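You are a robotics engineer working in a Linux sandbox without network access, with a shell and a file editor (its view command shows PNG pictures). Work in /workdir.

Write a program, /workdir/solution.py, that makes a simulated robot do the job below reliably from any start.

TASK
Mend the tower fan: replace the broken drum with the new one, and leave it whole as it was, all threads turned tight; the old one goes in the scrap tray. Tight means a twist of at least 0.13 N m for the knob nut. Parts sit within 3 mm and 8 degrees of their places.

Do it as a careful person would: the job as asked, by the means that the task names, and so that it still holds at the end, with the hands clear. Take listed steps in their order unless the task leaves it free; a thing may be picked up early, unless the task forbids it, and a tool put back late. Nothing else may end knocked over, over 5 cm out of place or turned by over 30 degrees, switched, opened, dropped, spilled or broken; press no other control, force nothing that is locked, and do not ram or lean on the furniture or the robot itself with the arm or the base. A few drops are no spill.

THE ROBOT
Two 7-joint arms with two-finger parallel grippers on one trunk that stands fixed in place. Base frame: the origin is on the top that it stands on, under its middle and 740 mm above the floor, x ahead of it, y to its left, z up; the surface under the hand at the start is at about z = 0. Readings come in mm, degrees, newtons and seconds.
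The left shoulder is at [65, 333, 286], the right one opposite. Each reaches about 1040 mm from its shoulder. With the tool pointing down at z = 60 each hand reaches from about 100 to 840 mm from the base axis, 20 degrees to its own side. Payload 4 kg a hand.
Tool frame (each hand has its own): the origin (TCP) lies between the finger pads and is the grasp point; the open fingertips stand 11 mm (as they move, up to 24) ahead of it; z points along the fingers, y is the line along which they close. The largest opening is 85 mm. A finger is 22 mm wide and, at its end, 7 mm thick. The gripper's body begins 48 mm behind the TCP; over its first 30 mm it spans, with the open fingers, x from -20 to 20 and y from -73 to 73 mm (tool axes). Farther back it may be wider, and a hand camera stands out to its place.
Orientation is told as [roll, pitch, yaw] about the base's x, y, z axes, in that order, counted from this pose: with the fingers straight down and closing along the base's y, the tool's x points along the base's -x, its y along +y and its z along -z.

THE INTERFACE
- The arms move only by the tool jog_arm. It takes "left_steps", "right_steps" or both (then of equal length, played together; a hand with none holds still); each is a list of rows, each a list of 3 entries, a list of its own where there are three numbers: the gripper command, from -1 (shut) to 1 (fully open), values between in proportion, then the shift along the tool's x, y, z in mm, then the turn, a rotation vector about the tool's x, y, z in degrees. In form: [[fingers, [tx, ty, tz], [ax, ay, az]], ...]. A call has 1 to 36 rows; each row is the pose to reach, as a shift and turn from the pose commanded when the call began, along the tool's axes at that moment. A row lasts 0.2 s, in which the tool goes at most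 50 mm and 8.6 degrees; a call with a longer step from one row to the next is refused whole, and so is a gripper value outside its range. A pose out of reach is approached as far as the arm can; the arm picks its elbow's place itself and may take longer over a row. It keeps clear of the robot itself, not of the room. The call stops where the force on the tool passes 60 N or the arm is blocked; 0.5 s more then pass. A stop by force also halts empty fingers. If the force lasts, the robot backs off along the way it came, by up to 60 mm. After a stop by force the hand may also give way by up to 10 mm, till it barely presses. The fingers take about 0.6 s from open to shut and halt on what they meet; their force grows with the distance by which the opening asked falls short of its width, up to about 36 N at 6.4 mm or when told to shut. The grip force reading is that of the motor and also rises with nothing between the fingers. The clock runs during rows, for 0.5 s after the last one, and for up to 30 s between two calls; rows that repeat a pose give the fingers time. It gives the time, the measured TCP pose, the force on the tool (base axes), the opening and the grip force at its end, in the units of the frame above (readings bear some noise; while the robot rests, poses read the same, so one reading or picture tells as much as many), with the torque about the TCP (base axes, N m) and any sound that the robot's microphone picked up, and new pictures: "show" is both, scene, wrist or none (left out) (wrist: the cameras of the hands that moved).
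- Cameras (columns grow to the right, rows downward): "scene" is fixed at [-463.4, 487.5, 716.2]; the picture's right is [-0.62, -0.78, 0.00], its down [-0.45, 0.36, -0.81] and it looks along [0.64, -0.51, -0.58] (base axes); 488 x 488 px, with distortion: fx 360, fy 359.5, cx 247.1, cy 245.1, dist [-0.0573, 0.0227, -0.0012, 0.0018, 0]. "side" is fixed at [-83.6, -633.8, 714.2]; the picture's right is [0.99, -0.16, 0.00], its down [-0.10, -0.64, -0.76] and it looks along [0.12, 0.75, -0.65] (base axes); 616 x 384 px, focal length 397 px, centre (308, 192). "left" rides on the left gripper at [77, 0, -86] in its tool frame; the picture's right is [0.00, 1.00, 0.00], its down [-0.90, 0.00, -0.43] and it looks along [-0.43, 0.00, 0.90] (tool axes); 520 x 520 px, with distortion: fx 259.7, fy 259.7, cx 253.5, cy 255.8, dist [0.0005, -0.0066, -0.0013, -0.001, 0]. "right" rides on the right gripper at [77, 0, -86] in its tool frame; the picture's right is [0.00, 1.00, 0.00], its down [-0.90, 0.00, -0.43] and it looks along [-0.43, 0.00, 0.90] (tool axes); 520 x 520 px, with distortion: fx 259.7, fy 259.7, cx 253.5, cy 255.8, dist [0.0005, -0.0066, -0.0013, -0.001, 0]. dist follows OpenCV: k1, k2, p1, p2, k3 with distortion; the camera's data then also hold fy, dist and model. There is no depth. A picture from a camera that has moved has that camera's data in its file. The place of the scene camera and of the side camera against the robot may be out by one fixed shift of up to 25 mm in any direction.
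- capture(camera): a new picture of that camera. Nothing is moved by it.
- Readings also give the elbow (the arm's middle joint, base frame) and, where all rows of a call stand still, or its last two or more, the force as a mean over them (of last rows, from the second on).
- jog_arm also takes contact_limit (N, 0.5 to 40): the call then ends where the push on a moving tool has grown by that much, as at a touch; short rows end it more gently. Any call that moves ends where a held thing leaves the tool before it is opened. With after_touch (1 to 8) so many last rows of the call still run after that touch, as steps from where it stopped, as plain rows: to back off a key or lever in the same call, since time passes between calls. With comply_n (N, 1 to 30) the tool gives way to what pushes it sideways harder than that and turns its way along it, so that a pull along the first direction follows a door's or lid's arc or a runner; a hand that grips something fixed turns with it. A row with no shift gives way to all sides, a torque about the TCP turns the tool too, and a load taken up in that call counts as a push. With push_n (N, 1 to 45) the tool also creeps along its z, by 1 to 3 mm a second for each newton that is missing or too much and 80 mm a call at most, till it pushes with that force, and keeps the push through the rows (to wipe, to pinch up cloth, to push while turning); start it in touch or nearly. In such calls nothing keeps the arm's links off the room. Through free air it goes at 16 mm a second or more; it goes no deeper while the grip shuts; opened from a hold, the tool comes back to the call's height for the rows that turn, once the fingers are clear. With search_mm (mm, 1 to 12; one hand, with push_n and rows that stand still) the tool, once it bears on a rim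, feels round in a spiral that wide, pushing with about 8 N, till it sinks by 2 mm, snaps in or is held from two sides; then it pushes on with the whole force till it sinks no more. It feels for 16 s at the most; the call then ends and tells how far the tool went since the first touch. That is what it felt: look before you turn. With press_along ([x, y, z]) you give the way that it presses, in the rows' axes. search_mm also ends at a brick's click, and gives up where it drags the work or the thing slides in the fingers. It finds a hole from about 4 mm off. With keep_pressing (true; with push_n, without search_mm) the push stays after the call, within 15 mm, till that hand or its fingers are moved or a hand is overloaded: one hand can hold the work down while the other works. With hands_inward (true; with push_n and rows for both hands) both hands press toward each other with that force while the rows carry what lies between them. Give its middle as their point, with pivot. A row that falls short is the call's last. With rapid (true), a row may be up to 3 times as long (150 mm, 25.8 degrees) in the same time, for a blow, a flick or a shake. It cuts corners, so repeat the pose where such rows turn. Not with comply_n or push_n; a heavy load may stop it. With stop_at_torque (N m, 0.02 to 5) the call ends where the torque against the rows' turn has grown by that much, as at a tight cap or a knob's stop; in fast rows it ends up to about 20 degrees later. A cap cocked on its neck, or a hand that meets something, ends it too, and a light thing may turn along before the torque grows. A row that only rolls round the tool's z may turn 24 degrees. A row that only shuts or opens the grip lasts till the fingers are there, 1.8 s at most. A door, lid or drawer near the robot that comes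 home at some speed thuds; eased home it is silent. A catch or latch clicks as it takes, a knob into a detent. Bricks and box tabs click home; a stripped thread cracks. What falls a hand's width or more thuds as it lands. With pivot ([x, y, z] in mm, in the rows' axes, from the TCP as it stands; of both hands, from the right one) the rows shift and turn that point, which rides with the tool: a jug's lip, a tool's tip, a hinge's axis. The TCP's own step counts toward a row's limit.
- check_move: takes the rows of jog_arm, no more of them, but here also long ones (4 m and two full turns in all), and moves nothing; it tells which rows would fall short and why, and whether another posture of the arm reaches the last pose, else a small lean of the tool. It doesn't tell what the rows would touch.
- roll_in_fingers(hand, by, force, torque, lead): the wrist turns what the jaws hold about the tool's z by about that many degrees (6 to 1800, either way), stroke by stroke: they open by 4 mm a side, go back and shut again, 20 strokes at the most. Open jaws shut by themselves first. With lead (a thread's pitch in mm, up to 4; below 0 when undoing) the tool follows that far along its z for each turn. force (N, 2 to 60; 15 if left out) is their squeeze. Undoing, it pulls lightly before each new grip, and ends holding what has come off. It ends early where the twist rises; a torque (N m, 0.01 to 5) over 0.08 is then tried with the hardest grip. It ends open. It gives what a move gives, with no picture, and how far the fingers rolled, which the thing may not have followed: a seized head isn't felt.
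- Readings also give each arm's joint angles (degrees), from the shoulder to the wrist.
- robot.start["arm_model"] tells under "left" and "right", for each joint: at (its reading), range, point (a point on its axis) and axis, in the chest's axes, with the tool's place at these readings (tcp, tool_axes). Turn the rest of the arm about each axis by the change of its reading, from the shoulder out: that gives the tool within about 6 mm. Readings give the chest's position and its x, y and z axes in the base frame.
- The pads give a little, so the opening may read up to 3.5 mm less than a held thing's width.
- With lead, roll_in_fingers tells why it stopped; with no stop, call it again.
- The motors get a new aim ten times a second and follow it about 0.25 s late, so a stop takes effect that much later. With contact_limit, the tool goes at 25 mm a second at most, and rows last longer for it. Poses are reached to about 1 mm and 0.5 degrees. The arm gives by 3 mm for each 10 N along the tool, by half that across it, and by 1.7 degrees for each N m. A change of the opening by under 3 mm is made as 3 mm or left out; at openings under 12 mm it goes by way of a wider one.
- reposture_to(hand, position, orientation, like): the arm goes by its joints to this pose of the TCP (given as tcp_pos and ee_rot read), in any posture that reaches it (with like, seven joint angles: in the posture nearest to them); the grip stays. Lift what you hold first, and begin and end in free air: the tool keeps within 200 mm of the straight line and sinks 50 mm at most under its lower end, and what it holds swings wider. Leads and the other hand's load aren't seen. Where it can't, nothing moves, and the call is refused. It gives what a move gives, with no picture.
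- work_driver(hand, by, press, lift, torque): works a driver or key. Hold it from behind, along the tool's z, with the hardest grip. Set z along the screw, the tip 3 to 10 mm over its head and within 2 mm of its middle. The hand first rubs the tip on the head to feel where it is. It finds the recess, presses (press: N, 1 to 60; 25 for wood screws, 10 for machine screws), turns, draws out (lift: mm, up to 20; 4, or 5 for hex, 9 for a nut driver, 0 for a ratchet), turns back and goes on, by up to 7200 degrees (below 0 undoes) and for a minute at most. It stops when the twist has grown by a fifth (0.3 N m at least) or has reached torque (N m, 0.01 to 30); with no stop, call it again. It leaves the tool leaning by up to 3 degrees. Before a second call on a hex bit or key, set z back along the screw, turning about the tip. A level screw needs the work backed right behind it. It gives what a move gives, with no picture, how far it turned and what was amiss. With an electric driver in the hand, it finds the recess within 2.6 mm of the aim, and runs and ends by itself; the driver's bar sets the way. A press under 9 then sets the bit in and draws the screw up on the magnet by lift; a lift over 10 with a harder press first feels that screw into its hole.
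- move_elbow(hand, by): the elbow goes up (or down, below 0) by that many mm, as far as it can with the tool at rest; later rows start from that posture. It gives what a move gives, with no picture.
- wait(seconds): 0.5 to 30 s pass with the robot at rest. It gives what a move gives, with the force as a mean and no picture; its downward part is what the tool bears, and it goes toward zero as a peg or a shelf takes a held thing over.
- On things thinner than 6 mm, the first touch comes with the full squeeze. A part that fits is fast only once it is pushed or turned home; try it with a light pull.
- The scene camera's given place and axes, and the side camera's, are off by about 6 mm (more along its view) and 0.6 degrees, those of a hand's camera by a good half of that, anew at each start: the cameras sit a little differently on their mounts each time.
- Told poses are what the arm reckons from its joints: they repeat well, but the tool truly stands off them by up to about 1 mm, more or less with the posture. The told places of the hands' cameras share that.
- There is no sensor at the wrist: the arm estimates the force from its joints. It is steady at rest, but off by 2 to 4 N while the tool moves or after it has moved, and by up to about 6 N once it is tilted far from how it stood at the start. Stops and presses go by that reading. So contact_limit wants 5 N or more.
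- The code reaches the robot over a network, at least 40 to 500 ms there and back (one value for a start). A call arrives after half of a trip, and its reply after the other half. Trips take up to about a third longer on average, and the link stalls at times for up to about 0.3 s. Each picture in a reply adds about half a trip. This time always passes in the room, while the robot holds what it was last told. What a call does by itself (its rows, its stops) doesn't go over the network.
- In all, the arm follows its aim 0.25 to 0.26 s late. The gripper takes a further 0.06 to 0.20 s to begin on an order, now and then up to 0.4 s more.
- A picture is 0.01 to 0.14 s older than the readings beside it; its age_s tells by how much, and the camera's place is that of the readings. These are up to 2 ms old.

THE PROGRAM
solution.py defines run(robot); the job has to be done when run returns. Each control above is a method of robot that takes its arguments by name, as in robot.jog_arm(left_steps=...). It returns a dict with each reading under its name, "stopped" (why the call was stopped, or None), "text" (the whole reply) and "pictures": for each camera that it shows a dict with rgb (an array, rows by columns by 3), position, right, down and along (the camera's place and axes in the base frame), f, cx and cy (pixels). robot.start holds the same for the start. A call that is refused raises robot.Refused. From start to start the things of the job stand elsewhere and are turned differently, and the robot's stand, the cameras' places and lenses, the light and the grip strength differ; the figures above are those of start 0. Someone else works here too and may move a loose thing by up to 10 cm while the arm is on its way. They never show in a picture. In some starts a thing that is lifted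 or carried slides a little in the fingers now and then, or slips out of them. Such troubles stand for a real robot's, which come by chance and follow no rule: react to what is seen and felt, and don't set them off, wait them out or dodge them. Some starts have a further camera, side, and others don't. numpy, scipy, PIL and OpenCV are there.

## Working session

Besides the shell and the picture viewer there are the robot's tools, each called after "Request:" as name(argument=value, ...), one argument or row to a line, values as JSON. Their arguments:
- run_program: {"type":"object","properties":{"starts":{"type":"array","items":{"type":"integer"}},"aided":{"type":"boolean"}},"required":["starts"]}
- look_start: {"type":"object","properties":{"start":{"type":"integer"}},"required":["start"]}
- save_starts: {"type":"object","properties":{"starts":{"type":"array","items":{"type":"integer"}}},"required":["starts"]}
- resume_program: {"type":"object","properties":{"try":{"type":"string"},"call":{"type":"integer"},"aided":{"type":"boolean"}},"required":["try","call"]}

Start 0 reads:
time: 0.0
left_tcp_pos: [414.1, 352.4, 358.1]
left_ee_rot: [0.0, 0.0, 0.0]
left_force: [0.0, 0.0, 0.0]
left_wrist_torque: [0.0, 0.0, 0.0]
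left_width: 85.3
left_gripper_force: 0.0
left_joint angles: [61.9, 14.8, 84.4, 92.6, -14.8, 86.0, -156.8]
left_elbow: [123.1, 235.0, 691.0]
right_tcp_pos: [376.5, -4.1, 286.6]
right_ee_rot: [-0.1, 0.0, -0.2]
right_force: [0.0, 0.0, 0.0]
right_wrist_torque: [0.0, 0.0, 0.0]
right_width: 85.3
right_gripper_force: 0.0
right_joint angles: [44.7, 21.1, -1.5, 84.1, 0.6, 74.9, 133.6]
right_elbow: [170.9, -227.0, 677.9]
chest position: [-0.1, 0.1, 285.9]
chest axes: [[1.0, -0.0004, 0.0], [0.0004, 1.0, 0.0], [0.0, 0.0, 1.0]]
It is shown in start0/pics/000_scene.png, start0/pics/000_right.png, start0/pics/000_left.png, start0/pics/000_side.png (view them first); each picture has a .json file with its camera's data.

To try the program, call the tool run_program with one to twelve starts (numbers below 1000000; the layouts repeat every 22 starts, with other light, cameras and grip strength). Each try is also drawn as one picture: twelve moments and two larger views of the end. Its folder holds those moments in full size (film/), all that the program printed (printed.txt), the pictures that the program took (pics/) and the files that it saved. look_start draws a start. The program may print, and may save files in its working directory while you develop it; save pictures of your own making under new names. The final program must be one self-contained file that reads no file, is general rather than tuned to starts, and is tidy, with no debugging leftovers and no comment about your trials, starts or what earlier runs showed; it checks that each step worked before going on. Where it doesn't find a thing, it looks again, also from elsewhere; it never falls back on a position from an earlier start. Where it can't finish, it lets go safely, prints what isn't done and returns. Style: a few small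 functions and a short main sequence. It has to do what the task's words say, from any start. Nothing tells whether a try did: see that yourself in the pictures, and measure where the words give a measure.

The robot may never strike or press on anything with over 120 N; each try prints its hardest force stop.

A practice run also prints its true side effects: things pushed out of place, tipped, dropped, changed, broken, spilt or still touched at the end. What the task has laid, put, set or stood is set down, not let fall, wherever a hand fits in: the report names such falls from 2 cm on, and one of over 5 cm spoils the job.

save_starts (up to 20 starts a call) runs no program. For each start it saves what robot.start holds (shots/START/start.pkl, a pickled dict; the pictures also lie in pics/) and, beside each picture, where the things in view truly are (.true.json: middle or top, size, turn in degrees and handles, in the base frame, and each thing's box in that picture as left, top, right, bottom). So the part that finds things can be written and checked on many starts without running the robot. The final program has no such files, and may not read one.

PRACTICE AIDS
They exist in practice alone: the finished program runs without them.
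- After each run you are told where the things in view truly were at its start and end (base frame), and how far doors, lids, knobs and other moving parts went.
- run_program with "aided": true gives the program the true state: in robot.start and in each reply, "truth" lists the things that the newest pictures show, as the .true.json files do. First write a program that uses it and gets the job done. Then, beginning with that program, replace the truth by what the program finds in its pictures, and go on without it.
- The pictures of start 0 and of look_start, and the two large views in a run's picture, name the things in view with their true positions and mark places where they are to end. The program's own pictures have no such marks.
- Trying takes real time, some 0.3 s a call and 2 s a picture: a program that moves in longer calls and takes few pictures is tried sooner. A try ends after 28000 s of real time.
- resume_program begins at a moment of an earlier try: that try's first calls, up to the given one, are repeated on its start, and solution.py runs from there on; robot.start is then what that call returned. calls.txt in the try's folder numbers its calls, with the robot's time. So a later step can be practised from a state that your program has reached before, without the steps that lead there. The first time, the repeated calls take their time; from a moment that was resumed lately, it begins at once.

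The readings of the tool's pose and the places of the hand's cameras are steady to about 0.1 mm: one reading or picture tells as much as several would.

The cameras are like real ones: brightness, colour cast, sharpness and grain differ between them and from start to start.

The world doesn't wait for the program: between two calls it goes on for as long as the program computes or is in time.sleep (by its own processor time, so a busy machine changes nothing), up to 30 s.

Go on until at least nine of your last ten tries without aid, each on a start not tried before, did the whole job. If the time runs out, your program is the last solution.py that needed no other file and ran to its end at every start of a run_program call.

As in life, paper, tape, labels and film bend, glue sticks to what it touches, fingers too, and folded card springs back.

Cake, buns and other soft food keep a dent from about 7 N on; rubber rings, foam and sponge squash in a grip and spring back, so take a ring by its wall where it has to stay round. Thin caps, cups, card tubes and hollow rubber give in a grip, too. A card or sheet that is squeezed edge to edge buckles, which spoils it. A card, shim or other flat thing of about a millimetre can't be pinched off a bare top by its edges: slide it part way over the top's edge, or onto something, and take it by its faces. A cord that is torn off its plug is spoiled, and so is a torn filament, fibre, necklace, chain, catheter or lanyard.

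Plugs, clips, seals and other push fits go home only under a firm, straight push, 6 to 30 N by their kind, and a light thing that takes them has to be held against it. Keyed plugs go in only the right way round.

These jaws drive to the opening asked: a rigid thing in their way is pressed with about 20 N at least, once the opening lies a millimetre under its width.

```bash
cd /workdir; ls -laR . | head -50; cat start0/pics/*.json; nproc; free -g; python3 -c "import cv2, scipy, numpy; print(cv2.__version__, scipy.__version__, numpy.__version__)"; pip list 2>/dev/null | head -50
```

```text
.:
total 16
drwxr-xr-x  4 agent agent 4096 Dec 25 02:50 .
drwxr-xr-x 22 root  root  4096 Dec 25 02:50 ..
drwxr-xr-x  2 agent agent 4096 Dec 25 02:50 pics
drwxr-xr-x  3 agent agent 4096 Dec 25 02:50 start0

./pics:
total 8
drwxr-xr-x 2 agent agent 4096 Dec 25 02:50 .
drwxr-xr-x 4 agent agent 4096 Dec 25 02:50 ..

./start0:
total 12
drwxr-xr-x 3 agent agent 4096 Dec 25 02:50 .
drwxr-xr-x 4 agent agent 4096 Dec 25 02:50 ..
drwxr-xr-x 2 agent agent 4096 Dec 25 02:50 pics

./start0/pics:
total 1276
drwxr-xr-x 2 agent agent   4096 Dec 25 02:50 .
drwxr-xr-x 3 agent agent   4096 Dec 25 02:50 ..
-rw-r--r-- 1 agent agent    271 Jan  1  1970 000_left.json
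-rw-r--r-- 1 agent agent 342040 Jan  1  1970 000_left.png
-rw-r--r-- 1 agent agent    270 Jan  1  1970 000_right.json
-rw-r--r-- 1 agent agent 289143 Jan  1  1970 000_right.png
-rw-r--r-- 1 agent agent    272 Jan  1  1970 000_scene.json
-rw-r--r-- 1 agent agent 333250 Jan  1  1970 000_scene.png
-rw-r--r-- 1 agent agent    193 Jan  1  1970 000_side.json
-rw-r--r-- 1 agent agent 308786 Jan  1  1970 000_side.png
{"position": [337.1, 353.1, 444.1], "right": [0.0002, 1.0, -0.0008], "down": [0.9029, 0.0002, 0.4298], "along": [0.4298, -0.0008, -0.903], "f": 259.7, "cx": 253.5, "cy": 255.8, "fy": 259.7, "dist": [0.0005, -0.0066, -0.0013, -0.001, 0], "model": "radial", "age_s": 0.047}{"position": [300.2, -3.9, 372.3], "right": [0.0043, 1.0, -0.0023], "down": [0.903, -0.0029, 0.4297], "along": [0.4296, -0.0039, -0.903], "f": 259.7, "cx": 253.5, "cy": 255.8, "fy": 259.7, "dist": [0.0005, -0.0066, -0.0013, -0.001, 0], "model": "radial", "age_s": 0.048}{"position": [-463.4, 487.5, 716.2], "right": [-0.624, -0.7814, 0.0], "down": [-0.454, 0.3626, -0.8139], "along": [0.636, -0.5079, -0.581], "f": 360.0, "cx": 247.1, "cy": 245.1, "fy": 359.5, "dist": [-0.0573, 0.0227, -0.0012, 0.0018, 0], "model": "radial", "age_s": 0.045}{"position": [-83.6, -633.8, 714.2], "right": [0.9873, -0.1589, 0.0], "down": [-0.103, -0.6397, -0.7617], "along": [0.121, 0.752, -0.6479], "f": 397.0, "cx": 308.0, "cy": 192.0, "age_s": 0.043}2
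               total        used        free      shared  buff/cache   available
Mem:               3           0           3           0           0           3
Swap:              0           0           0
4.12.0 1.16.1 2.3.5
```

View /workdir/start0/pics/000_scene.png

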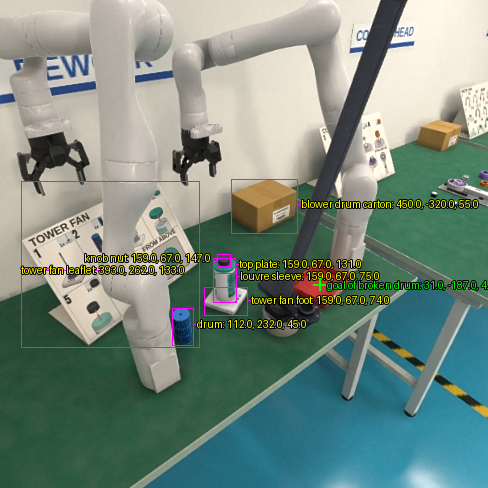

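View /workdir/start0/pics/000_right.png

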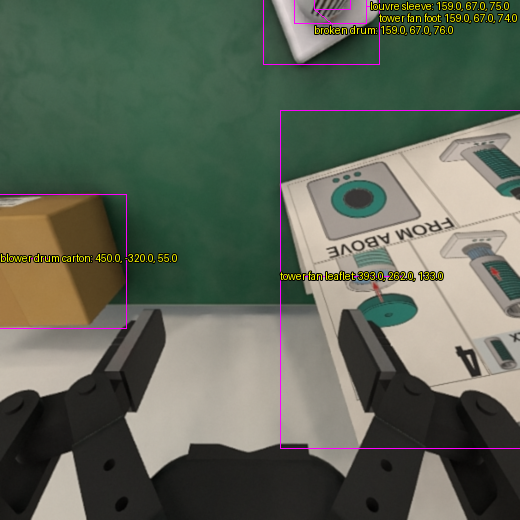

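View /workdir/start0/pics/000_left.png

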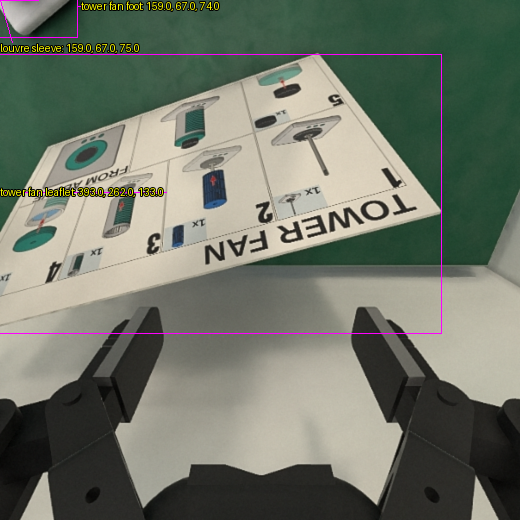

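View /workdir/start0/pics/000_side.png

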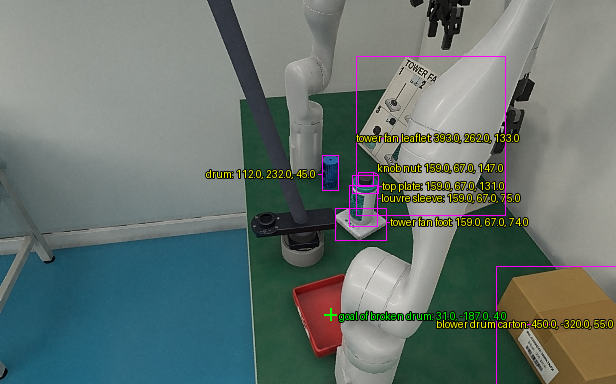

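Request:
save_starts(
  starts=[0,1,2,3,4,5,6,7,8,9,10,11,12,13,14,15,16,17,18,19],
)

```text
shots/0: start.pkl, pics/000_scene.true.json, pics/000_right.true.json, pics/000_left.true.json, pics/000_side.true.json
shots/1: start.pkl, pics/000_scene.true.json, pics/000_right.true.json, pics/000_left.true.json, pics/000_side.true.json
shots/2: start.pkl, pics/000_scene.true.json, pics/000_right.true.json, pics/000_left.true.json, pics/000_side.true.json
shots/3: start.pkl, pics/000_scene.true.json, pics/000_right.true.json, pics/000_left.true.json, pics/000_side.true.json
shots/4: start.pkl, pics/000_scene.true.json, pics/000_right.true.json, pics/000_left.true.json, pics/000_side.true.json
shots/5: start.pkl, pics/000_scene.true.json, pics/000_right.true.json, pics/000_left.true.json, pics/000_side.true.json
shots/6: start.pkl, pics/000_scene.true.json, pics/000_right.true.json, pics/000_left.true.json, pics/000_side.true.json
shots/7: start.pkl, pics/000_scene.true.json, pics/000_right.true.json, pics/000_left.true.json, pics/000_side.true.json
shots/8: start.pkl, pics/000_scene.true.json, pics/000_right.true.json, pics/000_left.true.json, pics/000_side.true.json
shots/9: start.pkl, pics/000_scene.true.json, pics/000_right.true.json, pics/000_left.true.json, pics/000_side.true.json
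shots/10: start.pkl, pics/000_scene.true.json, pics/000_right.true.json, pics/000_left.true.json, pics/000_side.true.json
shots/11: start.pkl, pics/000_scene.true.json, pics/000_right.true.json, pics/000_left.true.json, pics/000_side.true.json
shots/12: start.pkl, pics/000_scene.true.json, pics/000_right.true.json, pics/000_left.true.json, pics/000_side.true.json
shots/13: start.pkl, pics/000_scene.true.json, pics/000_right.true.json, pics/000_left.true.json, pics/000_side.true.json
shots/14: start.pkl, pics/000_scene.true.json, pics/000_right.true.json, pics/000_left.true.json, pics/000_side.true.json
shots/15: start.pkl, pics/000_scene.true.json, pics/000_right.true.json, pics/000_left.true.json, pics/000_side.true.json
shots/16: start.pkl, pics/000_scene.true.json, pics/000_right.true.json, pics/000_left.true.json, pics/000_side.true.json
shots/17: start.pkl, pics/000_scene.true.json, pics/000_right.true.json, pics/000_left.true.json, pics/000_side.true.json
shots/18: start.pkl, pics/000_scene.true.json, pics/000_right.true.json, pics/000_left.true.json, pics/000_side.true.json
shots/19: start.pkl, pics/000_scene.true.json, pics/000_right.true.json, pics/000_left.true.json, pics/000_side.true.json
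```

Request:
save_starts(
  starts=[20,21],
)

```text
shots/20: start.pkl, pics/000_scene.true.json, pics/000_right.true.json, pics/000_left.true.json, pics/000_side.true.json
shots/21: start.pkl, pics/000_scene.true.json, pics/000_right.true.json, pics/000_left.true.json, pics/000_side.true.json
```

```bash
cd /workdir; ls -la shots/0 shots/0/pics; cat shots/0/pics/000_scene.true.json; echo; cat shots/0/pics/000_right.true.json; python3 -c "
import pickle
d=pickle.load(open('shots/0/start.pkl','rb'))
for k,v in d.items():
    if k=='pictures':
        for c,p in v.items(): print(c,{a:(b.shape if a=='rgb' else b) for a,b in p.items()})
    else: print(k,repr(v))
"
```

```text
shots/0:
total 2996
drwxr-xr-x  3 agent agent    4096 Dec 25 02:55 .
drwxr-xr-x 24 agent agent    4096 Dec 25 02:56 ..
drwxr-xr-x  2 agent agent    4096 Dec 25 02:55 pics
-rw-r--r--  1 agent agent 3051763 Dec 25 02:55 start.pkl

shots/0/pics:
total 1312
drwxr-xr-x 2 agent agent   4096 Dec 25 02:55 .
drwxr-xr-x 3 agent agent   4096 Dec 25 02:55 ..
-rw-r--r-- 1 agent agent    271 Jan  1  1970 000_left.json
-rw-r--r-- 1 agent agent 351257 Jan  1  1970 000_left.png
-rw-r--r-- 1 agent agent   1320 Jan  1  1970 000_left.true.json
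-rw-r--r-- 1 agent agent    270 Jan  1  1970 000_right.json
-rw-r--r-- 1 agent agent 295113 Jan  1  1970 000_right.png
-rw-r--r-- 1 agent agent   1380 Jan  1  1970 000_right.true.json
-rw-r--r-- 1 agent agent    272 Jan  1  1970 000_scene.json
-rw-r--r-- 1 agent agent 339345 Jan  1  1970 000_scene.png
-rw-r--r-- 1 agent agent   1441 Jan  1  1970 000_scene.true.json
-rw-r--r-- 1 agent agent    193 Jan  1  1970 000_side.json
-rw-r--r-- 1 agent agent 310174 Jan  1  1970 000_side.png
-rw-r--r-- 1 agent agent   1441 Jan  1  1970 000_side.true.json
{"time_s": 0.0, "things": [{"name": "tower fan foot", "centre": [159.0, 67.0, 74.0], "size": [96.0, 96.0, 148.0], "yaw": -62.0, "tilt": 0, "foot_top_z": [0.0, 148.0], "box": [204, 287, 247, 315]}, {"name": "drum", "centre": [112.0, 232.0, 45.0], "size": [42.0, 42.0, 90.0], "yaw": -49.0, "tilt": 0, "foot_top_z": [0.0, 90.0], "box": [172, 308, 193, 345]}, {"name": "louvre sleeve", "centre": [159.0, 67.0, 75.0], "size": [58.0, 58.0, 106.0], "yaw": -62.0, "tilt": 0, "foot_top_z": [22.0, 128.0], "box": [213, 267, 236, 302]}, {"name": "top plate", "centre": [159.0, 67.0, 131.0], "size": [58.0, 58.0, 14.0], "yaw": -62.0, "tilt": 0, "foot_top_z": [124.0, 138.0], "box": [213, 258, 235, 273]}, {"name": "knob nut", "centre": [159.0, 67.0, 147.0], "size": [32.0, 32.0, 17.0], "yaw": -62.0, "tilt": 0, "foot_top_z": [138.0, 155.0], "box": [217, 254, 230, 266]}, {"name": "broken drum", "centre": [159.0, 67.0, 76.0], "size": [42.0, 42.0, 90.0], "yaw": -62.0, "tilt": 0, "foot_top_z": [31.0, 121.0]}, {"name": "scrap tray", "top": [31.0, -187.0, 4.0], "size": [138.0, 108.0], "yaw": -79.0}, {"name": "tower fan leaflet", "centre": [393.0, 262.0, 133.0], "size": [420.0, 193.0, 265.0], "yaw": -74.0, "tilt": 0, "foot_top_z": [0.0, 265.0], "box": [21, 181, 199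, 347]}, {"name": "blower drum carton", "centre": [450.0, -320.0, 55.0], "size": [200.0, 150.0, 110.0], "yaw": -88.0, "tilt": 0, "foot_top_z": [0.0, 110.0], "box": [231, 179, 297, 233]}]}
{"time_s": 0.0, "things": [{"name": "tower fan foot", "centre": [159.0, 67.0, 74.0], "size": [96.0, 96.0, 148.0], "yaw": -62.0, "tilt": 0, "foot_top_z": [0.0, 148.0], "box": [263, -22, 379, 64]}, {"name": "drum", "centre": [112.0, 232.0, 45.0], "size": [42.0, 42.0, 90.0], "yaw": -49.0, "tilt": 0, "foot_top_z": [0.0, 90.0]}, {"name": "louvre sleeve", "centre": [159.0, 67.0, 75.0], "size": [58.0, 58.0, 106.0], "yaw": -62.0, "tilt": 0, "foot_top_z": [22.0, 128.0], "box": [294, -22, 366, 23]}, {"name": "top plate", "centre": [159.0, 67.0, 131.0], "size": [58.0, 58.0, 14.0], "yaw": -62.0, "tilt": 0, "foot_top_z": [124.0, 138.0]}, {"name": "knob nut", "centre": [159.0, 67.0, 147.0], "size": [32.0, 32.0, 17.0], "yaw": -62.0, "tilt": 0, "foot_top_z": [138.0, 155.0]}, {"name": "broken drum", "centre": [159.0, 67.0, 76.0], "size": [42.0, 42.0, 90.0], "yaw": -62.0, "tilt": 0, "foot_top_z": [31.0, 121.0], "box": [314, -22, 350, 9]}, {"name": "scrap tray", "top": [31.0, -187.0, 4.0], "size": [138.0, 108.0], "yaw": -79.0}, {"name": "tower fan leaflet", "centre": [393.0, 262.0, 133.0], "size": [420.0, 193.0, 265.0], "yaw": -74.0, "tilt": 0, "foot_top_z": [0.0, 265.0], "box": [280, 110, 528, 448]}, {"name": "blower drum carton", "centre": [450.0, -320.0, 55.0], "size": [200.0, 150.0, 110.0], "yaw": -88.0, "tilt": 0, "foot_top_z": [0.0, 110.0], "box": [-24, 194, 126, 328]}]}stopped None
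text 'time: 0.0\nleft_tcp_pos: [414.1, 352.4, 358.1]\nleft_ee_rot: [0.0, 0.0, 0.0]\nleft_force: [0.0, 0.0, 0.0]\nleft_wrist_torque: [0.0, 0.0, 0.0]\nleft_width: 85.3\nleft_gripper_force: 0.0\nleft_joint angles: [61.9, 14.8, 84.4, 92.6, -14.8, 86.0, -156.8]\nleft_elbow: [123.1, 235.0, 691.0]\nright_tcp_pos: [376.5, -4.1, 286.6]\nright_ee_rot: [-0.1, 0.0, -0.2]\nright_force: [0.0, 0.0, 0.0]\nright_wrist_torque: [0.0, 0.0, 0.0]\nright_width: 85.3\nright_gripper_force: 0.0\nright_joint angles: [44.7, 21.1, -1.5, 84.1, 0.6, 74.9, 133.6]\nright_elbow: [170.9, -227.0, 677.9]\nchest position: [-0.1, 0.1, 285.9]\nchest axes: [[1.0, -0.0004, 0.0], [0.0004, 1.0, 0.0], [0.0, 0.0, 1.0]]'
time 0.0
left_tcp_pos [414.1, 352.4, 358.1]
left_ee_rot [0.0, 0.0, 0.0]
left_force [0.0, 0.0, 0.0]
left_wrist_torque [0.0, 0.0, 0.0]
left_width 85.3
left_gripper_force 0.0
left_joint angles [61.9, 14.8, 84.4, 92.6, -14.8, 86.0, -156.8]
left_elbow [123.1, 235.0, 691.0]
right_tcp_pos [376.5, -4.1, 286.6]
right_ee_rot [-0.1, 0.0, -0.2]
right_force [0.0, 0.0, 0.0]
right_wrist_torque [0.0, 0.0, 0.0]
right_width 85.3
right_gripper_force 0.0
right_joint angles [44.7, 21.1, -1.5, 84.1, 0.6, 74.9, 133.6]
right_elbow [170.9, -227.0, 677.9]
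chest position [-0.1, 0.1, 285.9]
chest axes [[1.0, -0.0004, 0.0], [0.0004, 1.0, 0.0], [0.0, 0.0, 1.0]]
scene {'position': array([-463.4,  487.5,  716.2]), 'right': array([-0.624 , -0.7814,  0.    ]), 'down': array([-0.454 ,  0.3626, -0.8139]), 'along': array([ 0.636 , -0.5079, -0.581 ]), 'f': 360.0, 'cx': 247.1, 'cy': 245.1, 'fy': 359.5, 'dist': array([-0.0573,  0.0227, -0.0012,  0.0018,  0.    ]), 'model': 'radial', 'age_s': 0.045, 'rgb': (488, 488, 3)}
right {'position': array([300.2,  -3.9, 372.3]), 'right': array([ 0.0043,  1.    , -0.0023]), 'down': array([ 0.903 , -0.0029,  0.4297]), 'along': array([ 0.4296, -0.0039, -0.903 ]), 'f': 259.7, 'cx': 253.5, 'cy': 255.8, 'fy': 259.7, 'dist': array([ 0.0005, -0.0066, -0.0013, -0.001 ,  0.    ]), 'model': 'radial', 'age_s': 0.048, 'rgb': (520, 520, 3)}
left {'position': array([337.1, 353.1, 444.1]), 'right': array([ 2.e-04,  1.e+00, -8.e-04]), 'down': array([9.029e-01, 2.000e-04, 4.298e-01]), 'along': array([ 4.298e-01, -8.000e-04, -9.030e-01]), 'f': 259.7, 'cx': 253.5, 'cy': 255.8, 'fy': 259.7, 'dist': array([ 0.0005, -0.0066, -0.0013, -0.001 ,  0.    ]), 'model': 'radial', 'age_s': 0.047, 'rgb': (520, 520, 3)}
side {'position': array([ -83.6, -633.8,  714.2]), 'right': array([ 0.9873, -0.1589,  0.    ]), 'down': array([-0.103 , -0.6397, -0.7617]), 'along': array([ 0.121 ,  0.752 , -0.6479]), 'f': 397.0, 'cx': 308.0, 'cy': 192.0, 'age_s': 0.043, 'rgb': (384, 616, 3)}
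arm_model {'left': {'at': [61.94, 14.81, 84.37, 92.62, -14.77, 86.04, -156.76], 'range': [[-175.0, 175.0], [-126.0, 126.0], [-175.0, 175.0], [2.0, 145.0], [-175.0, 175.0], [-117.0, 117.0], [-175.0, 175.0]], 'point': [[60.0, 330.0, -128.3], [64.7, 332.5, 0.0], [95.7, 288.1, 203.4], [123.3, 234.9, 405.2], [316.6, 311.4, 389.2], [413.7, 353.1, 381.8], [413.8, 352.9, 214.4]], 'axis': [[0.0, 0.0, -1.0], [0.8824, 0.4704, 0.0], [0.1202, -0.2255, 0.9668], [-0.3661, 0.8951, 0.2543], [0.9163, 0.3944, -0.0692], [-0.3954, 0.9185, 0.0001], [-0.0001, 0.0, -1.0]], 'slides': [False, False, False, False, False, False, False], 'tcp': [413.8, 352.9, 72.3], 'tool_axes': [[-1.0, -0.0009, 0.0001], [-0.0009, 1.0, 0.0], [-0.0001, 0.0, -1.0]]}, 'right': {'at': [44.67, 21.13, -1.52, 84.07, 0.6, 74.88, 133.58], 'range': [[-175.0, 175.0], [-126.0, 126.0], [-175.0, 175.0], [2.0, 145.0], [-175.0, 175.0], [-117.0, 117.0], [-175.0, 175.0]], 'point': [[60.0, -330.0, -128.3], [63.8, -333.8, 0.0], [122.2, -285.0, 196.3], [171.6, -227.3, 392.6], [306.1, -77.6, 338.0], [376.7, -3.7, 310.2], [376.4, -3.8, 142.8]], 'axis': [[0.0, 0.0, 1.0], [-0.703, 0.7112, 0.0], [-0.2564, -0.2534, -0.9327], [-0.7204, 0.6935, 0.0096], [-0.6675, -0.697, 0.2621], [-0.7223, 0.6916, -0.0005], [0.0006, 0.0014, 1.0]], 'slides': [False, False, False, False, False, False, False], 'tcp': [376.4, -4.0, 0.7], 'tool_axes': [[-1.0, 0.003, 0.0006], [0.003, 1.0, -0.0014], [-0.0006, -0.0014, -1.0]]}}
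```

```bash
cd /workdir; cat > tab.py <<'E'
import json,pickle,sys
for s in range(22):
    d=pickle.load(open(f'shots/{s}/start.pkl','rb'))
    T={}
    for c in d['pictures']:
        for t in json.load(open(f'shots/{s}/pics/000_{c}.true.json'))['things']:
            T[t['name']]=t
    print('==',s,list(d['pictures']),d['left_tcp_pos'],d['left_ee_rot'],d['right_tcp_pos'],d['right_ee_rot'],d['chest position'],d['pictures']['scene']['position'])
    for n,t in T.items():
        print('   ',n,t.get('centre',t.get('top')),t['size'],t['yaw'],t.get('foot_top_z'))
E
python3 tab.py
```

```text
== 0 ['scene', 'right', 'left', 'side'] [414.1, 352.4, 358.1] [0.0, 0.0, 0.0] [376.5, -4.1, 286.6] [-0.1, 0.0, -0.2] [-0.1, 0.1, 285.9] [-463.4  487.5  716.2]
    tower fan foot [159.0, 67.0, 74.0] [96.0, 96.0, 148.0] -62.0 [0.0, 148.0]
    drum [112.0, 232.0, 45.0] [42.0, 42.0, 90.0] -49.0 [0.0, 90.0]
    louvre sleeve [159.0, 67.0, 75.0] [58.0, 58.0, 106.0] -62.0 [22.0, 128.0]
    top plate [159.0, 67.0, 131.0] [58.0, 58.0, 14.0] -62.0 [124.0, 138.0]
    knob nut [159.0, 67.0, 147.0] [32.0, 32.0, 17.0] -62.0 [138.0, 155.0]
    broken drum [159.0, 67.0, 76.0] [42.0, 42.0, 90.0] -62.0 [31.0, 121.0]
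    scrap tray [31.0, -187.0, 4.0] [138.0, 108.0] -79.0 None
    tower fan leaflet [393.0, 262.0, 133.0] [420.0, 193.0, 265.0] -74.0 [0.0, 265.0]
    blower drum carton [450.0, -320.0, 55.0] [200.0, 150.0, 110.0] -88.0 [0.0, 110.0]
== 1 ['scene', 'right', 'left', 'side'] [378.7, 261.5, 347.9] [0.0, 0.0, 0.0] [368.3, -75.6, 326.6] [0.0, 0.0, 0.0] [-0.1, 0.1, 286.0] [-433.1  443.   619.6]
    tower fan foot [254.0, 89.0, 74.0] [96.0, 96.0, 148.0] -174.0 [0.0, 148.0]
    drum [217.0, -101.0, 45.0] [42.0, 42.0, 90.0] -71.0 [0.0, 90.0]
    louvre sleeve [254.0, 89.0, 75.0] [58.0, 58.0, 106.0] -174.0 [22.0, 128.0]
    top plate [254.0, 89.0, 131.0] [58.0, 58.0, 14.0] -174.0 [124.0, 138.0]
    knob nut [254.0, 89.0, 147.0] [32.0, 32.0, 17.0] -174.0 [138.0, 155.0]
    broken drum [254.0, 89.0, 76.0] [42.0, 42.0, 90.0] -174.0 [31.0, 121.0]
    scrap tray [74.0, -174.0, 14.0] [150.0, 120.0, 28.0] -70.0 [0.0, 28.0]
    tower fan leaflet [487.0, 24.0, 133.0] [420.0, 193.0, 265.0] -84.0 [0.0, 265.0]
== 2 ['scene', 'right', 'left', 'side'] [335.4, 496.6, 393.5] [0.0, 0.0, 0.0] [371.6, 58.3, 342.1] [0.0, 0.0, 0.0] [-0.1, -0.0, 285.9] [ 590.2 -277.7  617.1]
    tower fan foot [63.0, 147.0, 74.0] [96.0, 96.0, 148.0] 117.0 [0.0, 148.0]
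    drum [235.0, 224.0, 45.0] [42.0, 42.0, 90.0] 117.0 [0.0, 90.0]
    louvre sleeve [63.0, 147.0, 75.0] [58.0, 58.0, 106.0] 117.0 [22.0, 128.0]
    top plate [63.0, 147.0, 131.0] [58.0, 58.0, 14.0] 117.0 [124.0, 138.0]
    knob nut [63.0, 147.0, 147.0] [32.0, 32.0, 17.0] 117.0 [138.0, 155.0]
    broken drum [63.0, 147.0, 76.0] [42.0, 42.0, 90.0] 117.0 [31.0, 121.0]
    scrap tray [186.0, 528.0, 14.0] [150.0, 120.0, 28.0] 79.0 [0.0, 28.0]
== 3 ['scene', 'right', 'left', 'side'] [369.6, -69.6, 397.4] [0.0, 0.0, 0.1] [396.5, -479.4, 370.0] [0.0, 0.0, 0.1] [-0.1, 0.2, 285.7] [-538.3 -169.2 1045.2]
    tower fan foot [233.0, -200.0, 74.0] [96.0, 96.0, 148.0] -23.0 [0.0, 148.0]
    drum [49.0, -152.0, 45.0] [42.0, 42.0, 90.0] 145.0 [0.0, 90.0]
    louvre sleeve [233.0, -200.0, 75.0] [58.0, 58.0, 106.0] -23.0 [22.0, 128.0]
    top plate [233.0, -200.0, 131.0] [58.0, 58.0, 14.0] -23.0 [124.0, 138.0]
    knob nut [233.0, -200.0, 147.0] [32.0, 32.0, 17.0] -23.0 [138.0, 155.0]
    broken drum [233.0, -200.0, 76.0] [42.0, 42.0, 90.0] -23.0 [31.0, 121.0]
    scrap tray [363.0, -390.0, 14.0] [150.0, 120.0, 28.0] 171.0 [0.0, 28.0]
    tower fan leaflet [395.0, -86.0, 133.0] [420.0, 193.0, 265.0] -49.0 [0.0, 265.0]
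== 4 ['scene', 'right', 'left', 'side'] [542.4, -30.7, 287.0] [0.0, 0.0, 0.0] [363.5, -445.4, 360.5] [0.0, 0.0, 0.0] [-0.0, -0.1, 285.9] [ 744.  -391.3  810.7]
    tower fan foot [215.0, -194.0, 74.0] [96.0, 96.0, 148.0] -139.0 [0.0, 148.0]
    drum [330.0, -258.0, 45.0] [42.0, 42.0, 90.0] 101.0 [0.0, 90.0]
    louvre sleeve [215.0, -194.0, 75.0] [58.0, 58.0, 106.0] -139.0 [22.0, 128.0]
    top plate [215.0, -194.0, 131.0] [58.0, 58.0, 14.0] -139.0 [124.0, 138.0]
    knob nut [215.0, -194.0, 147.0] [32.0, 32.0, 17.0] -139.0 [138.0, 155.0]
    broken drum [215.0, -194.0, 76.0] [42.0, 42.0, 90.0] -139.0 [31.0, 121.0]
    scrap tray [262.0, -379.0, 14.0] [150.0, 120.0, 28.0] -55.0 [0.0, 28.0]
    tower fan leaflet [368.0, -12.0, 133.0] [420.0, 193.0, 265.0] -43.0 [0.0, 265.0]
    blower drum carton [721.0, -297.0, 55.0] [200.0, 150.0, 110.0] -43.0 [0.0, 110.0]
== 5 ['scene', 'right', 'left', 'side'] [393.6, 439.2, 338.8] [0.0, -0.1, -0.1] [452.3, 82.2, 322.3] [0.0, -0.1, 0.0] [-0.2, 0.1, 285.8] [ 513. -581.  637.]
    tower fan foot [201.0, 175.0, 74.0] [96.0, 96.0, 148.0] -93.0 [0.0, 148.0]
    drum [201.0, 30.0, 45.0] [42.0, 42.0, 90.0] 112.0 [0.0, 90.0]
    louvre sleeve [201.0, 175.0, 75.0] [58.0, 58.0, 106.0] -93.0 [22.0, 128.0]
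    top plate [201.0, 175.0, 131.0] [58.0, 58.0, 14.0] -93.0 [124.0, 138.0]
    knob nut [201.0, 175.0, 147.0] [32.0, 32.0, 17.0] -93.0 [138.0, 155.0]
    broken drum [201.0, 175.0, 76.0] [42.0, 42.0, 90.0] -93.0 [31.0, 121.0]
    scrap tray [154.0, -174.0, 4.0] [138.0, 108.0] -104.0 None
    tower fan leaflet [432.0, 186.0, 133.0] [420.0, 193.0, 265.0] -71.0 [0.0, 265.0]
== 6 ['scene', 'right', 'left', 'side'] [538.1, 73.9, 287.2] [-0.1, 0.0, 0.1] [466.5, -279.6, 343.5] [0.1, -0.1, -0.1] [0.1, -0.0, 285.9] [638.5 461.4 790.3]
    tower fan foot [141.0, -31.0, 74.0] [96.0, 96.0, 148.0] 114.0 [0.0, 148.0]
    drum [11.0, -160.0, 45.0] [42.0, 42.0, 90.0] 74.0 [0.0, 90.0]
    louvre sleeve [141.0, -31.0, 75.0] [58.0, 58.0, 106.0] 114.0 [22.0, 128.0]
    top plate [141.0, -31.0, 131.0] [58.0, 58.0, 14.0] 114.0 [124.0, 138.0]
    knob nut [141.0, -31.0, 147.0] [32.0, 32.0, 17.0] 114.0 [138.0, 155.0]
    broken drum [141.0, -31.0, 76.0] [42.0, 42.0, 90.0] 114.0 [31.0, 121.0]
    scrap tray [157.0, 151.0, 4.0] [138.0, 108.0] 101.0 None
== 7 ['scene', 'right', 'left', 'side'] [459.6, -26.6, 387.1] [-0.1, 0.1, -0.1] [392.3, -508.5, 403.5] [0.0, 0.0, 0.0] [0.2, -0.1, 285.9] [-162.2  161.4  863.1]
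    tower fan foot [119.0, -187.0, 74.0] [96.0, 96.0, 148.0] -62.0 [0.0, 148.0]
    drum [215.0, -336.0, 45.0] [42.0, 42.0, 90.0] 79.0 [0.0, 90.0]
    louvre sleeve [119.0, -187.0, 75.0] [58.0, 58.0, 106.0] -62.0 [22.0, 128.0]
    top plate [119.0, -187.0, 131.0] [58.0, 58.0, 14.0] -62.0 [124.0, 138.0]
    knob nut [119.0, -187.0, 147.0] [32.0, 32.0, 17.0] -62.0 [138.0, 155.0]
    scrap tray [169.0, -607.0, 4.0] [138.0, 108.0] -91.0 None
    tower fan leaflet [450.0, -351.0, 133.0] [420.0, 193.0, 265.0] -84.0 [0.0, 265.0]
    blower drum carton [500.0, -720.0, 55.0] [200.0, 150.0, 110.0] -88.0 [0.0, 110.0]
== 8 ['scene', 'right', 'left', 'side'] [431.5, 455.3, 355.7] [0.0, -0.1, 0.0] [459.3, 23.1, 368.9] [0.2, -0.2, 0.0] [-0.1, 0.0, 285.8] [-535.1 -252.7  708.5]
    tower fan foot [20.0, 174.0, 74.0] [96.0, 96.0, 148.0] -26.0 [0.0, 148.0]
    drum [183.0, 160.0, 45.0] [42.0, 42.0, 90.0] 169.0 [0.0, 90.0]
    louvre sleeve [20.0, 174.0, 75.0] [58.0, 58.0, 106.0] -26.0 [22.0, 128.0]
    top plate [20.0, 174.0, 131.0] [58.0, 58.0, 14.0] -26.0 [124.0, 138.0]
    knob nut [20.0, 174.0, 147.0] [32.0, 32.0, 17.0] -26.0 [138.0, 155.0]
    scrap tray [206.0, -147.0, 4.0] [138.0, 108.0] -76.0 None
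    tower fan leaflet [440.0, 206.0, 133.0] [420.0, 193.0, 265.0] -109.0 [0.0, 265.0]
== 9 ['scene', 'right', 'left', 'side'] [372.1, 544.6, 382.1] [0.0, 0.0, 0.0] [452.9, 76.5, 327.9] [0.0, 0.0, -0.1] [-0.1, 0.0, 285.7] [ 657.5 -226.2  801.9]
    tower fan foot [145.0, 55.0, 74.0] [96.0, 96.0, 148.0] 73.0 [0.0, 148.0]
    drum [147.0, 165.0, 45.0] [42.0, 42.0, 90.0] -61.0 [0.0, 90.0]
    louvre sleeve [145.0, 55.0, 75.0] [58.0, 58.0, 106.0] 73.0 [22.0, 128.0]
    top plate [145.0, 55.0, 131.0] [58.0, 58.0, 14.0] 73.0 [124.0, 138.0]
    knob nut [145.0, 55.0, 147.0] [32.0, 32.0, 17.0] 73.0 [138.0, 155.0]
    scrap tray [0.0, 172.0, 4.0] [138.0, 108.0] -87.0 None
== 10 ['scene', 'right', 'left', 'side'] [451.4, -84.5, 286.7] [0.0, 0.1, 0.0] [306.7, -448.8, 398.6] [-0.1, -0.1, -0.1] [-0.0, 0.1, 285.7] [-372.5  256.3 1126.2]
    tower fan foot [192.0, -202.0, 74.0] [96.0, 96.0, 148.0] -36.0 [0.0, 148.0]
    drum [227.0, -377.0, 45.0] [42.0, 42.0, 90.0] 25.0 [0.0, 90.0]
    louvre sleeve [192.0, -202.0, 75.0] [58.0, 58.0, 106.0] -36.0 [22.0, 128.0]
    top plate [192.0, -202.0, 131.0] [58.0, 58.0, 14.0] -36.0 [124.0, 138.0]
    knob nut [192.0, -202.0, 147.0] [32.0, 32.0, 17.0] -36.0 [138.0, 155.0]
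    scrap tray [33.0, -544.0, 4.0] [138.0, 108.0] -112.0 None
    tower fan leaflet [510.0, -263.0, 133.0] [420.0, 193.0, 265.0] -93.0 [0.0, 265.0]
== 11 ['scene', 'right', 'left', 'side'] [459.7, -12.2, 372.0] [0.0, 0.0, 0.0] [380.2, -536.9, 343.4] [0.0, 0.0, 0.0] [0.1, -0.2, 286.0] [-350.   -71.7  777.8]
    tower fan foot [86.0, -91.0, 74.0] [96.0, 96.0, 148.0] -30.0 [0.0, 148.0]
    drum [186.0, -181.0, 45.0] [42.0, 42.0, 90.0] 158.0 [0.0, 90.0]
    louvre sleeve [86.0, -91.0, 75.0] [58.0, 58.0, 106.0] -30.0 [22.0, 128.0]
    top plate [86.0, -91.0, 131.0] [58.0, 58.0, 14.0] -30.0 [124.0, 138.0]
    knob nut [86.0, -91.0, 147.0] [32.0, 32.0, 17.0] -30.0 [138.0, 155.0]
    scrap tray [395.0, -453.0, 14.0] [150.0, 120.0, 28.0] -16.0 [0.0, 28.0]
    tower fan leaflet [230.0, 29.0, 133.0] [420.0, 193.0, 265.0] -45.0 [0.0, 265.0]
== 12 ['scene', 'right', 'left', 'side'] [412.3, 629.6, 324.6] [0.0, 0.0, 0.1] [375.9, 15.0, 287.1] [0.1, 0.0, -0.1] [0.1, -0.1, 285.8] [-183.3 -406.8  869.8]
    tower fan foot [202.0, 230.0, 74.0] [96.0, 96.0, 148.0] -88.0 [0.0, 148.0]
    drum [91.0, 241.0, 45.0] [42.0, 42.0, 90.0] -2.0 [0.0, 90.0]
    louvre sleeve [202.0, 230.0, 75.0] [58.0, 58.0, 106.0] -88.0 [22.0, 128.0]
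    top plate [202.0, 230.0, 131.0] [58.0, 58.0, 14.0] -88.0 [124.0, 138.0]
    knob nut [202.0, 230.0, 147.0] [32.0, 32.0, 17.0] -88.0 [138.0, 155.0]
    broken drum [202.0, 230.0, 76.0] [42.0, 42.0, 90.0] -88.0 [31.0, 121.0]
    scrap tray [181.0, -162.0, 14.0] [150.0, 120.0, 28.0] -87.0 [0.0, 28.0]
    tower fan leaflet [464.0, 139.0, 133.0] [420.0, 193.0, 265.0] -83.0 [0.0, 265.0]
    blower drum carton [500.0, -320.0, 55.0] [200.0, 150.0, 110.0] -88.0 [0.0, 110.0]
== 13 ['scene', 'right', 'left', 'side'] [370.1, -67.8, 383.6] [0.0, 0.0, 0.0] [435.3, -464.3, 338.6] [-0.1, 0.0, 0.0] [0.1, 0.0, 286.0] [-4.000e-01  2.238e+02  7.815e+02]
    tower fan foot [321.0, -248.0, 74.0] [96.0, 96.0, 148.0] -28.0 [0.0, 148.0]
    drum [187.0, -312.0, 45.0] [42.0, 42.0, 90.0] 82.0 [0.0, 90.0]
    louvre sleeve [321.0, -248.0, 75.0] [58.0, 58.0, 106.0] -28.0 [22.0, 128.0]
    top plate [321.0, -248.0, 131.0] [58.0, 58.0, 14.0] -28.0 [124.0, 138.0]
    knob nut [321.0, -248.0, 147.0] [32.0, 32.0, 17.0] -28.0 [138.0, 155.0]
    broken drum [321.0, -248.0, 76.0] [42.0, 42.0, 90.0] -28.0 [31.0, 121.0]
    scrap tray [260.0, -516.0, 14.0] [150.0, 120.0, 28.0] -142.0 [0.0, 28.0]
    tower fan leaflet [520.0, -195.0, 133.0] [420.0, 193.0, 265.0] -89.0 [0.0, 265.0]
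    blower drum carton [500.0, -720.0, 55.0] [200.0, 150.0, 110.0] -88.0 [0.0, 110.0]
== 14 ['scene', 'right', 'left', 'side'] [453.3, -77.7, 315.5] [-0.1, -0.1, 0.0] [419.4, -452.9, 369.2] [0.0, 0.0, 0.0] [-0.1, 0.2, 285.8] [   57.6 -1102.1  1157.4]
    tower fan foot [218.0, -180.0, 74.0] [96.0, 96.0, 148.0] -155.0 [0.0, 148.0]
    drum [184.0, -336.0, 45.0] [42.0, 42.0, 90.0] -39.0 [0.0, 90.0]
    louvre sleeve [218.0, -180.0, 75.0] [58.0, 58.0, 106.0] -155.0 [22.0, 128.0]
    top plate [218.0, -180.0, 131.0] [58.0, 58.0, 14.0] -155.0 [124.0, 138.0]
    knob nut [218.0, -180.0, 147.0] [32.0, 32.0, 17.0] -155.0 [138.0, 155.0]
    broken drum [218.0, -180.0, 76.0] [42.0, 42.0, 90.0] -155.0 [31.0, 121.0]
    scrap tray [146.0, -603.0, 4.0] [138.0, 108.0] -61.0 None
    tower fan leaflet [420.0, -341.0, 133.0] [420.0, 193.0, 265.0] -87.0 [0.0, 265.0]
    blower drum carton [500.0, -720.0, 55.0] [200.0, 150.0, 110.0] -88.0 [0.0, 110.0]
== 15 ['scene', 'right', 'left', 'side'] [378.0, 261.5, 374.4] [0.0, -0.1, 0.1] [372.7, -49.6, 352.7] [0.1, 0.0, -0.1] [0.2, -0.1, 285.9] [-514.7 -638.7  950.4]
    tower fan foot [231.0, 73.0, 74.0] [96.0, 96.0, 148.0] -95.0 [0.0, 148.0]
    drum [86.0, 120.0, 45.0] [42.0, 42.0, 90.0] 171.0 [0.0, 90.0]
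    louvre sleeve [231.0, 73.0, 75.0] [58.0, 58.0, 106.0] -95.0 [22.0, 128.0]
    top plate [231.0, 73.0, 131.0] [58.0, 58.0, 14.0] -95.0 [124.0, 138.0]
    knob nut [231.0, 73.0, 147.0] [32.0, 32.0, 17.0] -95.0 [138.0, 155.0]
    broken drum [231.0, 73.0, 76.0] [42.0, 42.0, 90.0] -95.0 [31.0, 121.0]
    scrap tray [50.0, -163.0, 4.0] [138.0, 108.0] -84.0 None
    tower fan leaflet [414.0, 306.0, 133.0] [420.0, 193.0, 265.0] -90.0 [0.0, 265.0]
    blower drum carton [450.0, -270.0, 55.0] [200.0, 150.0, 110.0] -88.0 [0.0, 110.0]
== 16 ['scene', 'right', 'left', 'side'] [483.4, 424.6, 365.8] [0.1, -0.1, -0.1] [376.2, -0.3, 318.0] [0.0, 0.0, -0.1] [-0.0, -0.2, 285.7] [-210.7 -417.3  826. ]
    tower fan foot [214.0, 76.0, 74.0] [96.0, 96.0, 148.0] -106.0 [0.0, 148.0]
    drum [95.0, 201.0, 45.0] [42.0, 42.0, 90.0] -176.0 [0.0, 90.0]
    louvre sleeve [214.0, 76.0, 75.0] [58.0, 58.0, 106.0] -106.0 [22.0, 128.0]
    top plate [214.0, 76.0, 131.0] [58.0, 58.0, 14.0] -106.0 [124.0, 138.0]
    knob nut [214.0, 76.0, 147.0] [32.0, 32.0, 17.0] -106.0 [138.0, 155.0]
    broken drum [214.0, 76.0, 76.0] [42.0, 42.0, 90.0] -106.0 [31.0, 121.0]
    scrap tray [205.0, -119.0, 14.0] [150.0, 120.0, 28.0] 133.0 [0.0, 28.0]
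    tower fan leaflet [522.0, 94.0, 133.0] [420.0, 193.0, 265.0] -89.0 [0.0, 265.0]
    blower drum carton [500.0, -320.0, 55.0] [200.0, 150.0, 110.0] -88.0 [0.0, 110.0]
== 17 ['scene', 'right', 'left', 'side'] [414.7, 351.5, 344.7] [0.0, -0.1, 0.0] [372.3, -55.4, 312.6] [0.0, 0.0, -0.1] [0.0, 0.1, 285.8] [-499.  -586.3  997.2]
    tower fan foot [226.0, 71.0, 74.0] [96.0, 96.0, 148.0] -96.0 [0.0, 148.0]
    drum [72.0, 221.0, 45.0] [42.0, 42.0, 90.0] -9.0 [0.0, 90.0]
    louvre sleeve [226.0, 71.0, 75.0] [58.0, 58.0, 106.0] -96.0 [22.0, 128.0]
    top plate [226.0, 71.0, 131.0] [58.0, 58.0, 14.0] -96.0 [124.0, 138.0]
    knob nut [226.0, 71.0, 147.0] [32.0, 32.0, 17.0] -96.0 [138.0, 155.0]
    broken drum [226.0, 71.0, 76.0] [42.0, 42.0, 90.0] -96.0 [31.0, 121.0]
    scrap tray [112.0, -158.0, 14.0] [150.0, 120.0, 28.0] -61.0 [0.0, 28.0]
    tower fan leaflet [420.0, 230.0, 133.0] [420.0, 193.0, 265.0] -97.0 [0.0, 265.0]
    blower drum carton [500.0, -320.0, 55.0] [200.0, 150.0, 110.0] -88.0 [0.0, 110.0]
== 18 ['scene', 'right', 'left', 'side'] [352.3, 454.7, 409.5] [0.0, 0.2, -0.2] [372.4, 50.6, 354.2] [0.0, 0.0, 0.0] [-0.1, -0.1, 285.8] [-317.  -497.7  718.5]
    tower fan foot [121.0, 190.0, 74.0] [96.0, 96.0, 148.0] -73.0 [0.0, 148.0]
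    drum [237.0, -66.0, 45.0] [42.0, 42.0, 90.0] -129.0 [0.0, 90.0]
    louvre sleeve [121.0, 190.0, 75.0] [58.0, 58.0, 106.0] -73.0 [22.0, 128.0]
    top plate [121.0, 190.0, 131.0] [58.0, 58.0, 14.0] -73.0 [124.0, 138.0]
    knob nut [121.0, 190.0, 147.0] [32.0, 32.0, 17.0] -73.0 [138.0, 155.0]
    broken drum [121.0, 190.0, 76.0] [42.0, 42.0, 90.0] -73.0 [31.0, 121.0]
    scrap tray [66.0, -174.0, 4.0] [138.0, 108.0] -93.0 None
    tower fan leaflet [488.0, 170.0, 133.0] [420.0, 193.0, 265.0] -89.0 [0.0, 265.0]
== 19 ['scene', 'right', 'left', 'side'] [430.1, 456.9, 339.8] [0.0, 0.0, 0.0] [374.5, 34.6, 333.9] [0.0, 0.0, -0.1] [-0.1, 0.0, 285.8] [-275.3 -282.8  840. ]
    tower fan foot [107.0, 136.0, 74.0] [96.0, 96.0, 148.0] -80.0 [0.0, 148.0]
    drum [156.0, 35.0, 45.0] [42.0, 42.0, 90.0] -92.0 [0.0, 90.0]
    louvre sleeve [107.0, 136.0, 75.0] [58.0, 58.0, 106.0] -80.0 [22.0, 128.0]
    top plate [107.0, 136.0, 131.0] [58.0, 58.0, 14.0] -80.0 [124.0, 138.0]
    knob nut [107.0, 136.0, 147.0] [32.0, 32.0, 17.0] -80.0 [138.0, 155.0]
    scrap tray [148.0, -104.0, 14.0] [150.0, 120.0, 28.0] -73.0 [0.0, 28.0]
    tower fan leaflet [418.0, 215.0, 133.0] [420.0, 193.0, 265.0] -102.0 [0.0, 265.0]
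== 20 ['scene', 'right', 'left', 'side'] [387.7, 430.1, 329.6] [-0.2, 0.0, 0.0] [374.4, 38.5, 309.0] [0.0, 0.0, -0.1] [0.1, -0.1, 285.8] [ 457.  -867.4  930. ]
    tower fan foot [102.0, 169.0, 74.0] [96.0, 96.0, 148.0] -20.0 [0.0, 148.0]
    drum [105.0, 34.0, 45.0] [42.0, 42.0, 90.0] 14.0 [0.0, 90.0]
    louvre sleeve [102.0, 169.0, 75.0] [58.0, 58.0, 106.0] -20.0 [22.0, 128.0]
    top plate [102.0, 169.0, 131.0] [58.0, 58.0, 14.0] -20.0 [124.0, 138.0]
    knob nut [102.0, 169.0, 147.0] [32.0, 32.0, 17.0] -20.0 [138.0, 155.0]
    scrap tray [195.0, -202.0, 14.0] [150.0, 120.0, 28.0] -112.0 [0.0, 28.0]
    tower fan leaflet [428.0, 209.0, 133.0] [420.0, 193.0, 265.0] -102.0 [0.0, 265.0]
== 21 ['scene', 'right', 'left', 'side'] [351.0, 492.1, 377.4] [0.0, 0.0, -0.1] [373.8, 43.1, 287.0] [0.0, 0.0, 0.0] [0.0, -0.0, 285.8] [-113.2 -343.6  940.3]
    tower fan foot [149.0, 218.0, 74.0] [96.0, 96.0, 148.0] -76.0 [0.0, 148.0]
    drum [307.0, 44.0, 45.0] [42.0, 42.0, 90.0] -144.0 [0.0, 90.0]
    louvre sleeve [149.0, 218.0, 75.0] [58.0, 58.0, 106.0] -76.0 [22.0, 128.0]
    top plate [149.0, 218.0, 131.0] [58.0, 58.0, 14.0] -76.0 [124.0, 138.0]
    knob nut [149.0, 218.0, 147.0] [32.0, 32.0, 17.0] -76.0 [138.0, 155.0]
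    broken drum [149.0, 218.0, 76.0] [42.0, 42.0, 90.0] -76.0 [31.0, 121.0]
    scrap tray [66.0, -161.0, 4.0] [138.0, 108.0] -79.0 None
    tower fan leaflet [426.0, 334.0, 133.0] [420.0, 193.0, 265.0] -78.0 [0.0, 265.0]
    blower drum carton [450.0, -270.0, 55.0] [200.0, 150.0, 110.0] -88.0 [0.0, 110.0]
```

```bash
cd /workdir; python3 -c "
import cv2,numpy as np
for k in range(2):
    ims=[]
    for s in range(12*k,min(22,12*k+12)):
        im=cv2.imread(f'shots/{s}/pics/000_scene.png'); print(im.shape)
        im=cv2.resize(im,(488,488)); cv2.putText(im,str(s),(5,25),0,1,(0,0,255),2); ims.append(im)
    while len(ims)<12: ims.append(ims[0]*0)
    cv2.imwrite(f'/tmp/m{k}.png',np.vstack([np.hstack(ims[i*4:i*4+4]) for i in range(3)]))
"
```

```text
(488, 488, 3)
(488, 488, 3)
(488, 488, 3)
(488, 488, 3)
(488, 488, 3)
(488, 488, 3)
(488, 488, 3)
(488, 488, 3)
(488, 488, 3)
(488, 488, 3)
(488, 488, 3)
(488, 488, 3)
(488, 488, 3)
(488, 488, 3)
(488, 488, 3)
(488, 488, 3)
(488, 488, 3)
(488, 488, 3)
(488, 488, 3)
(488, 488, 3)
(488, 488, 3)
(488, 488, 3)
```

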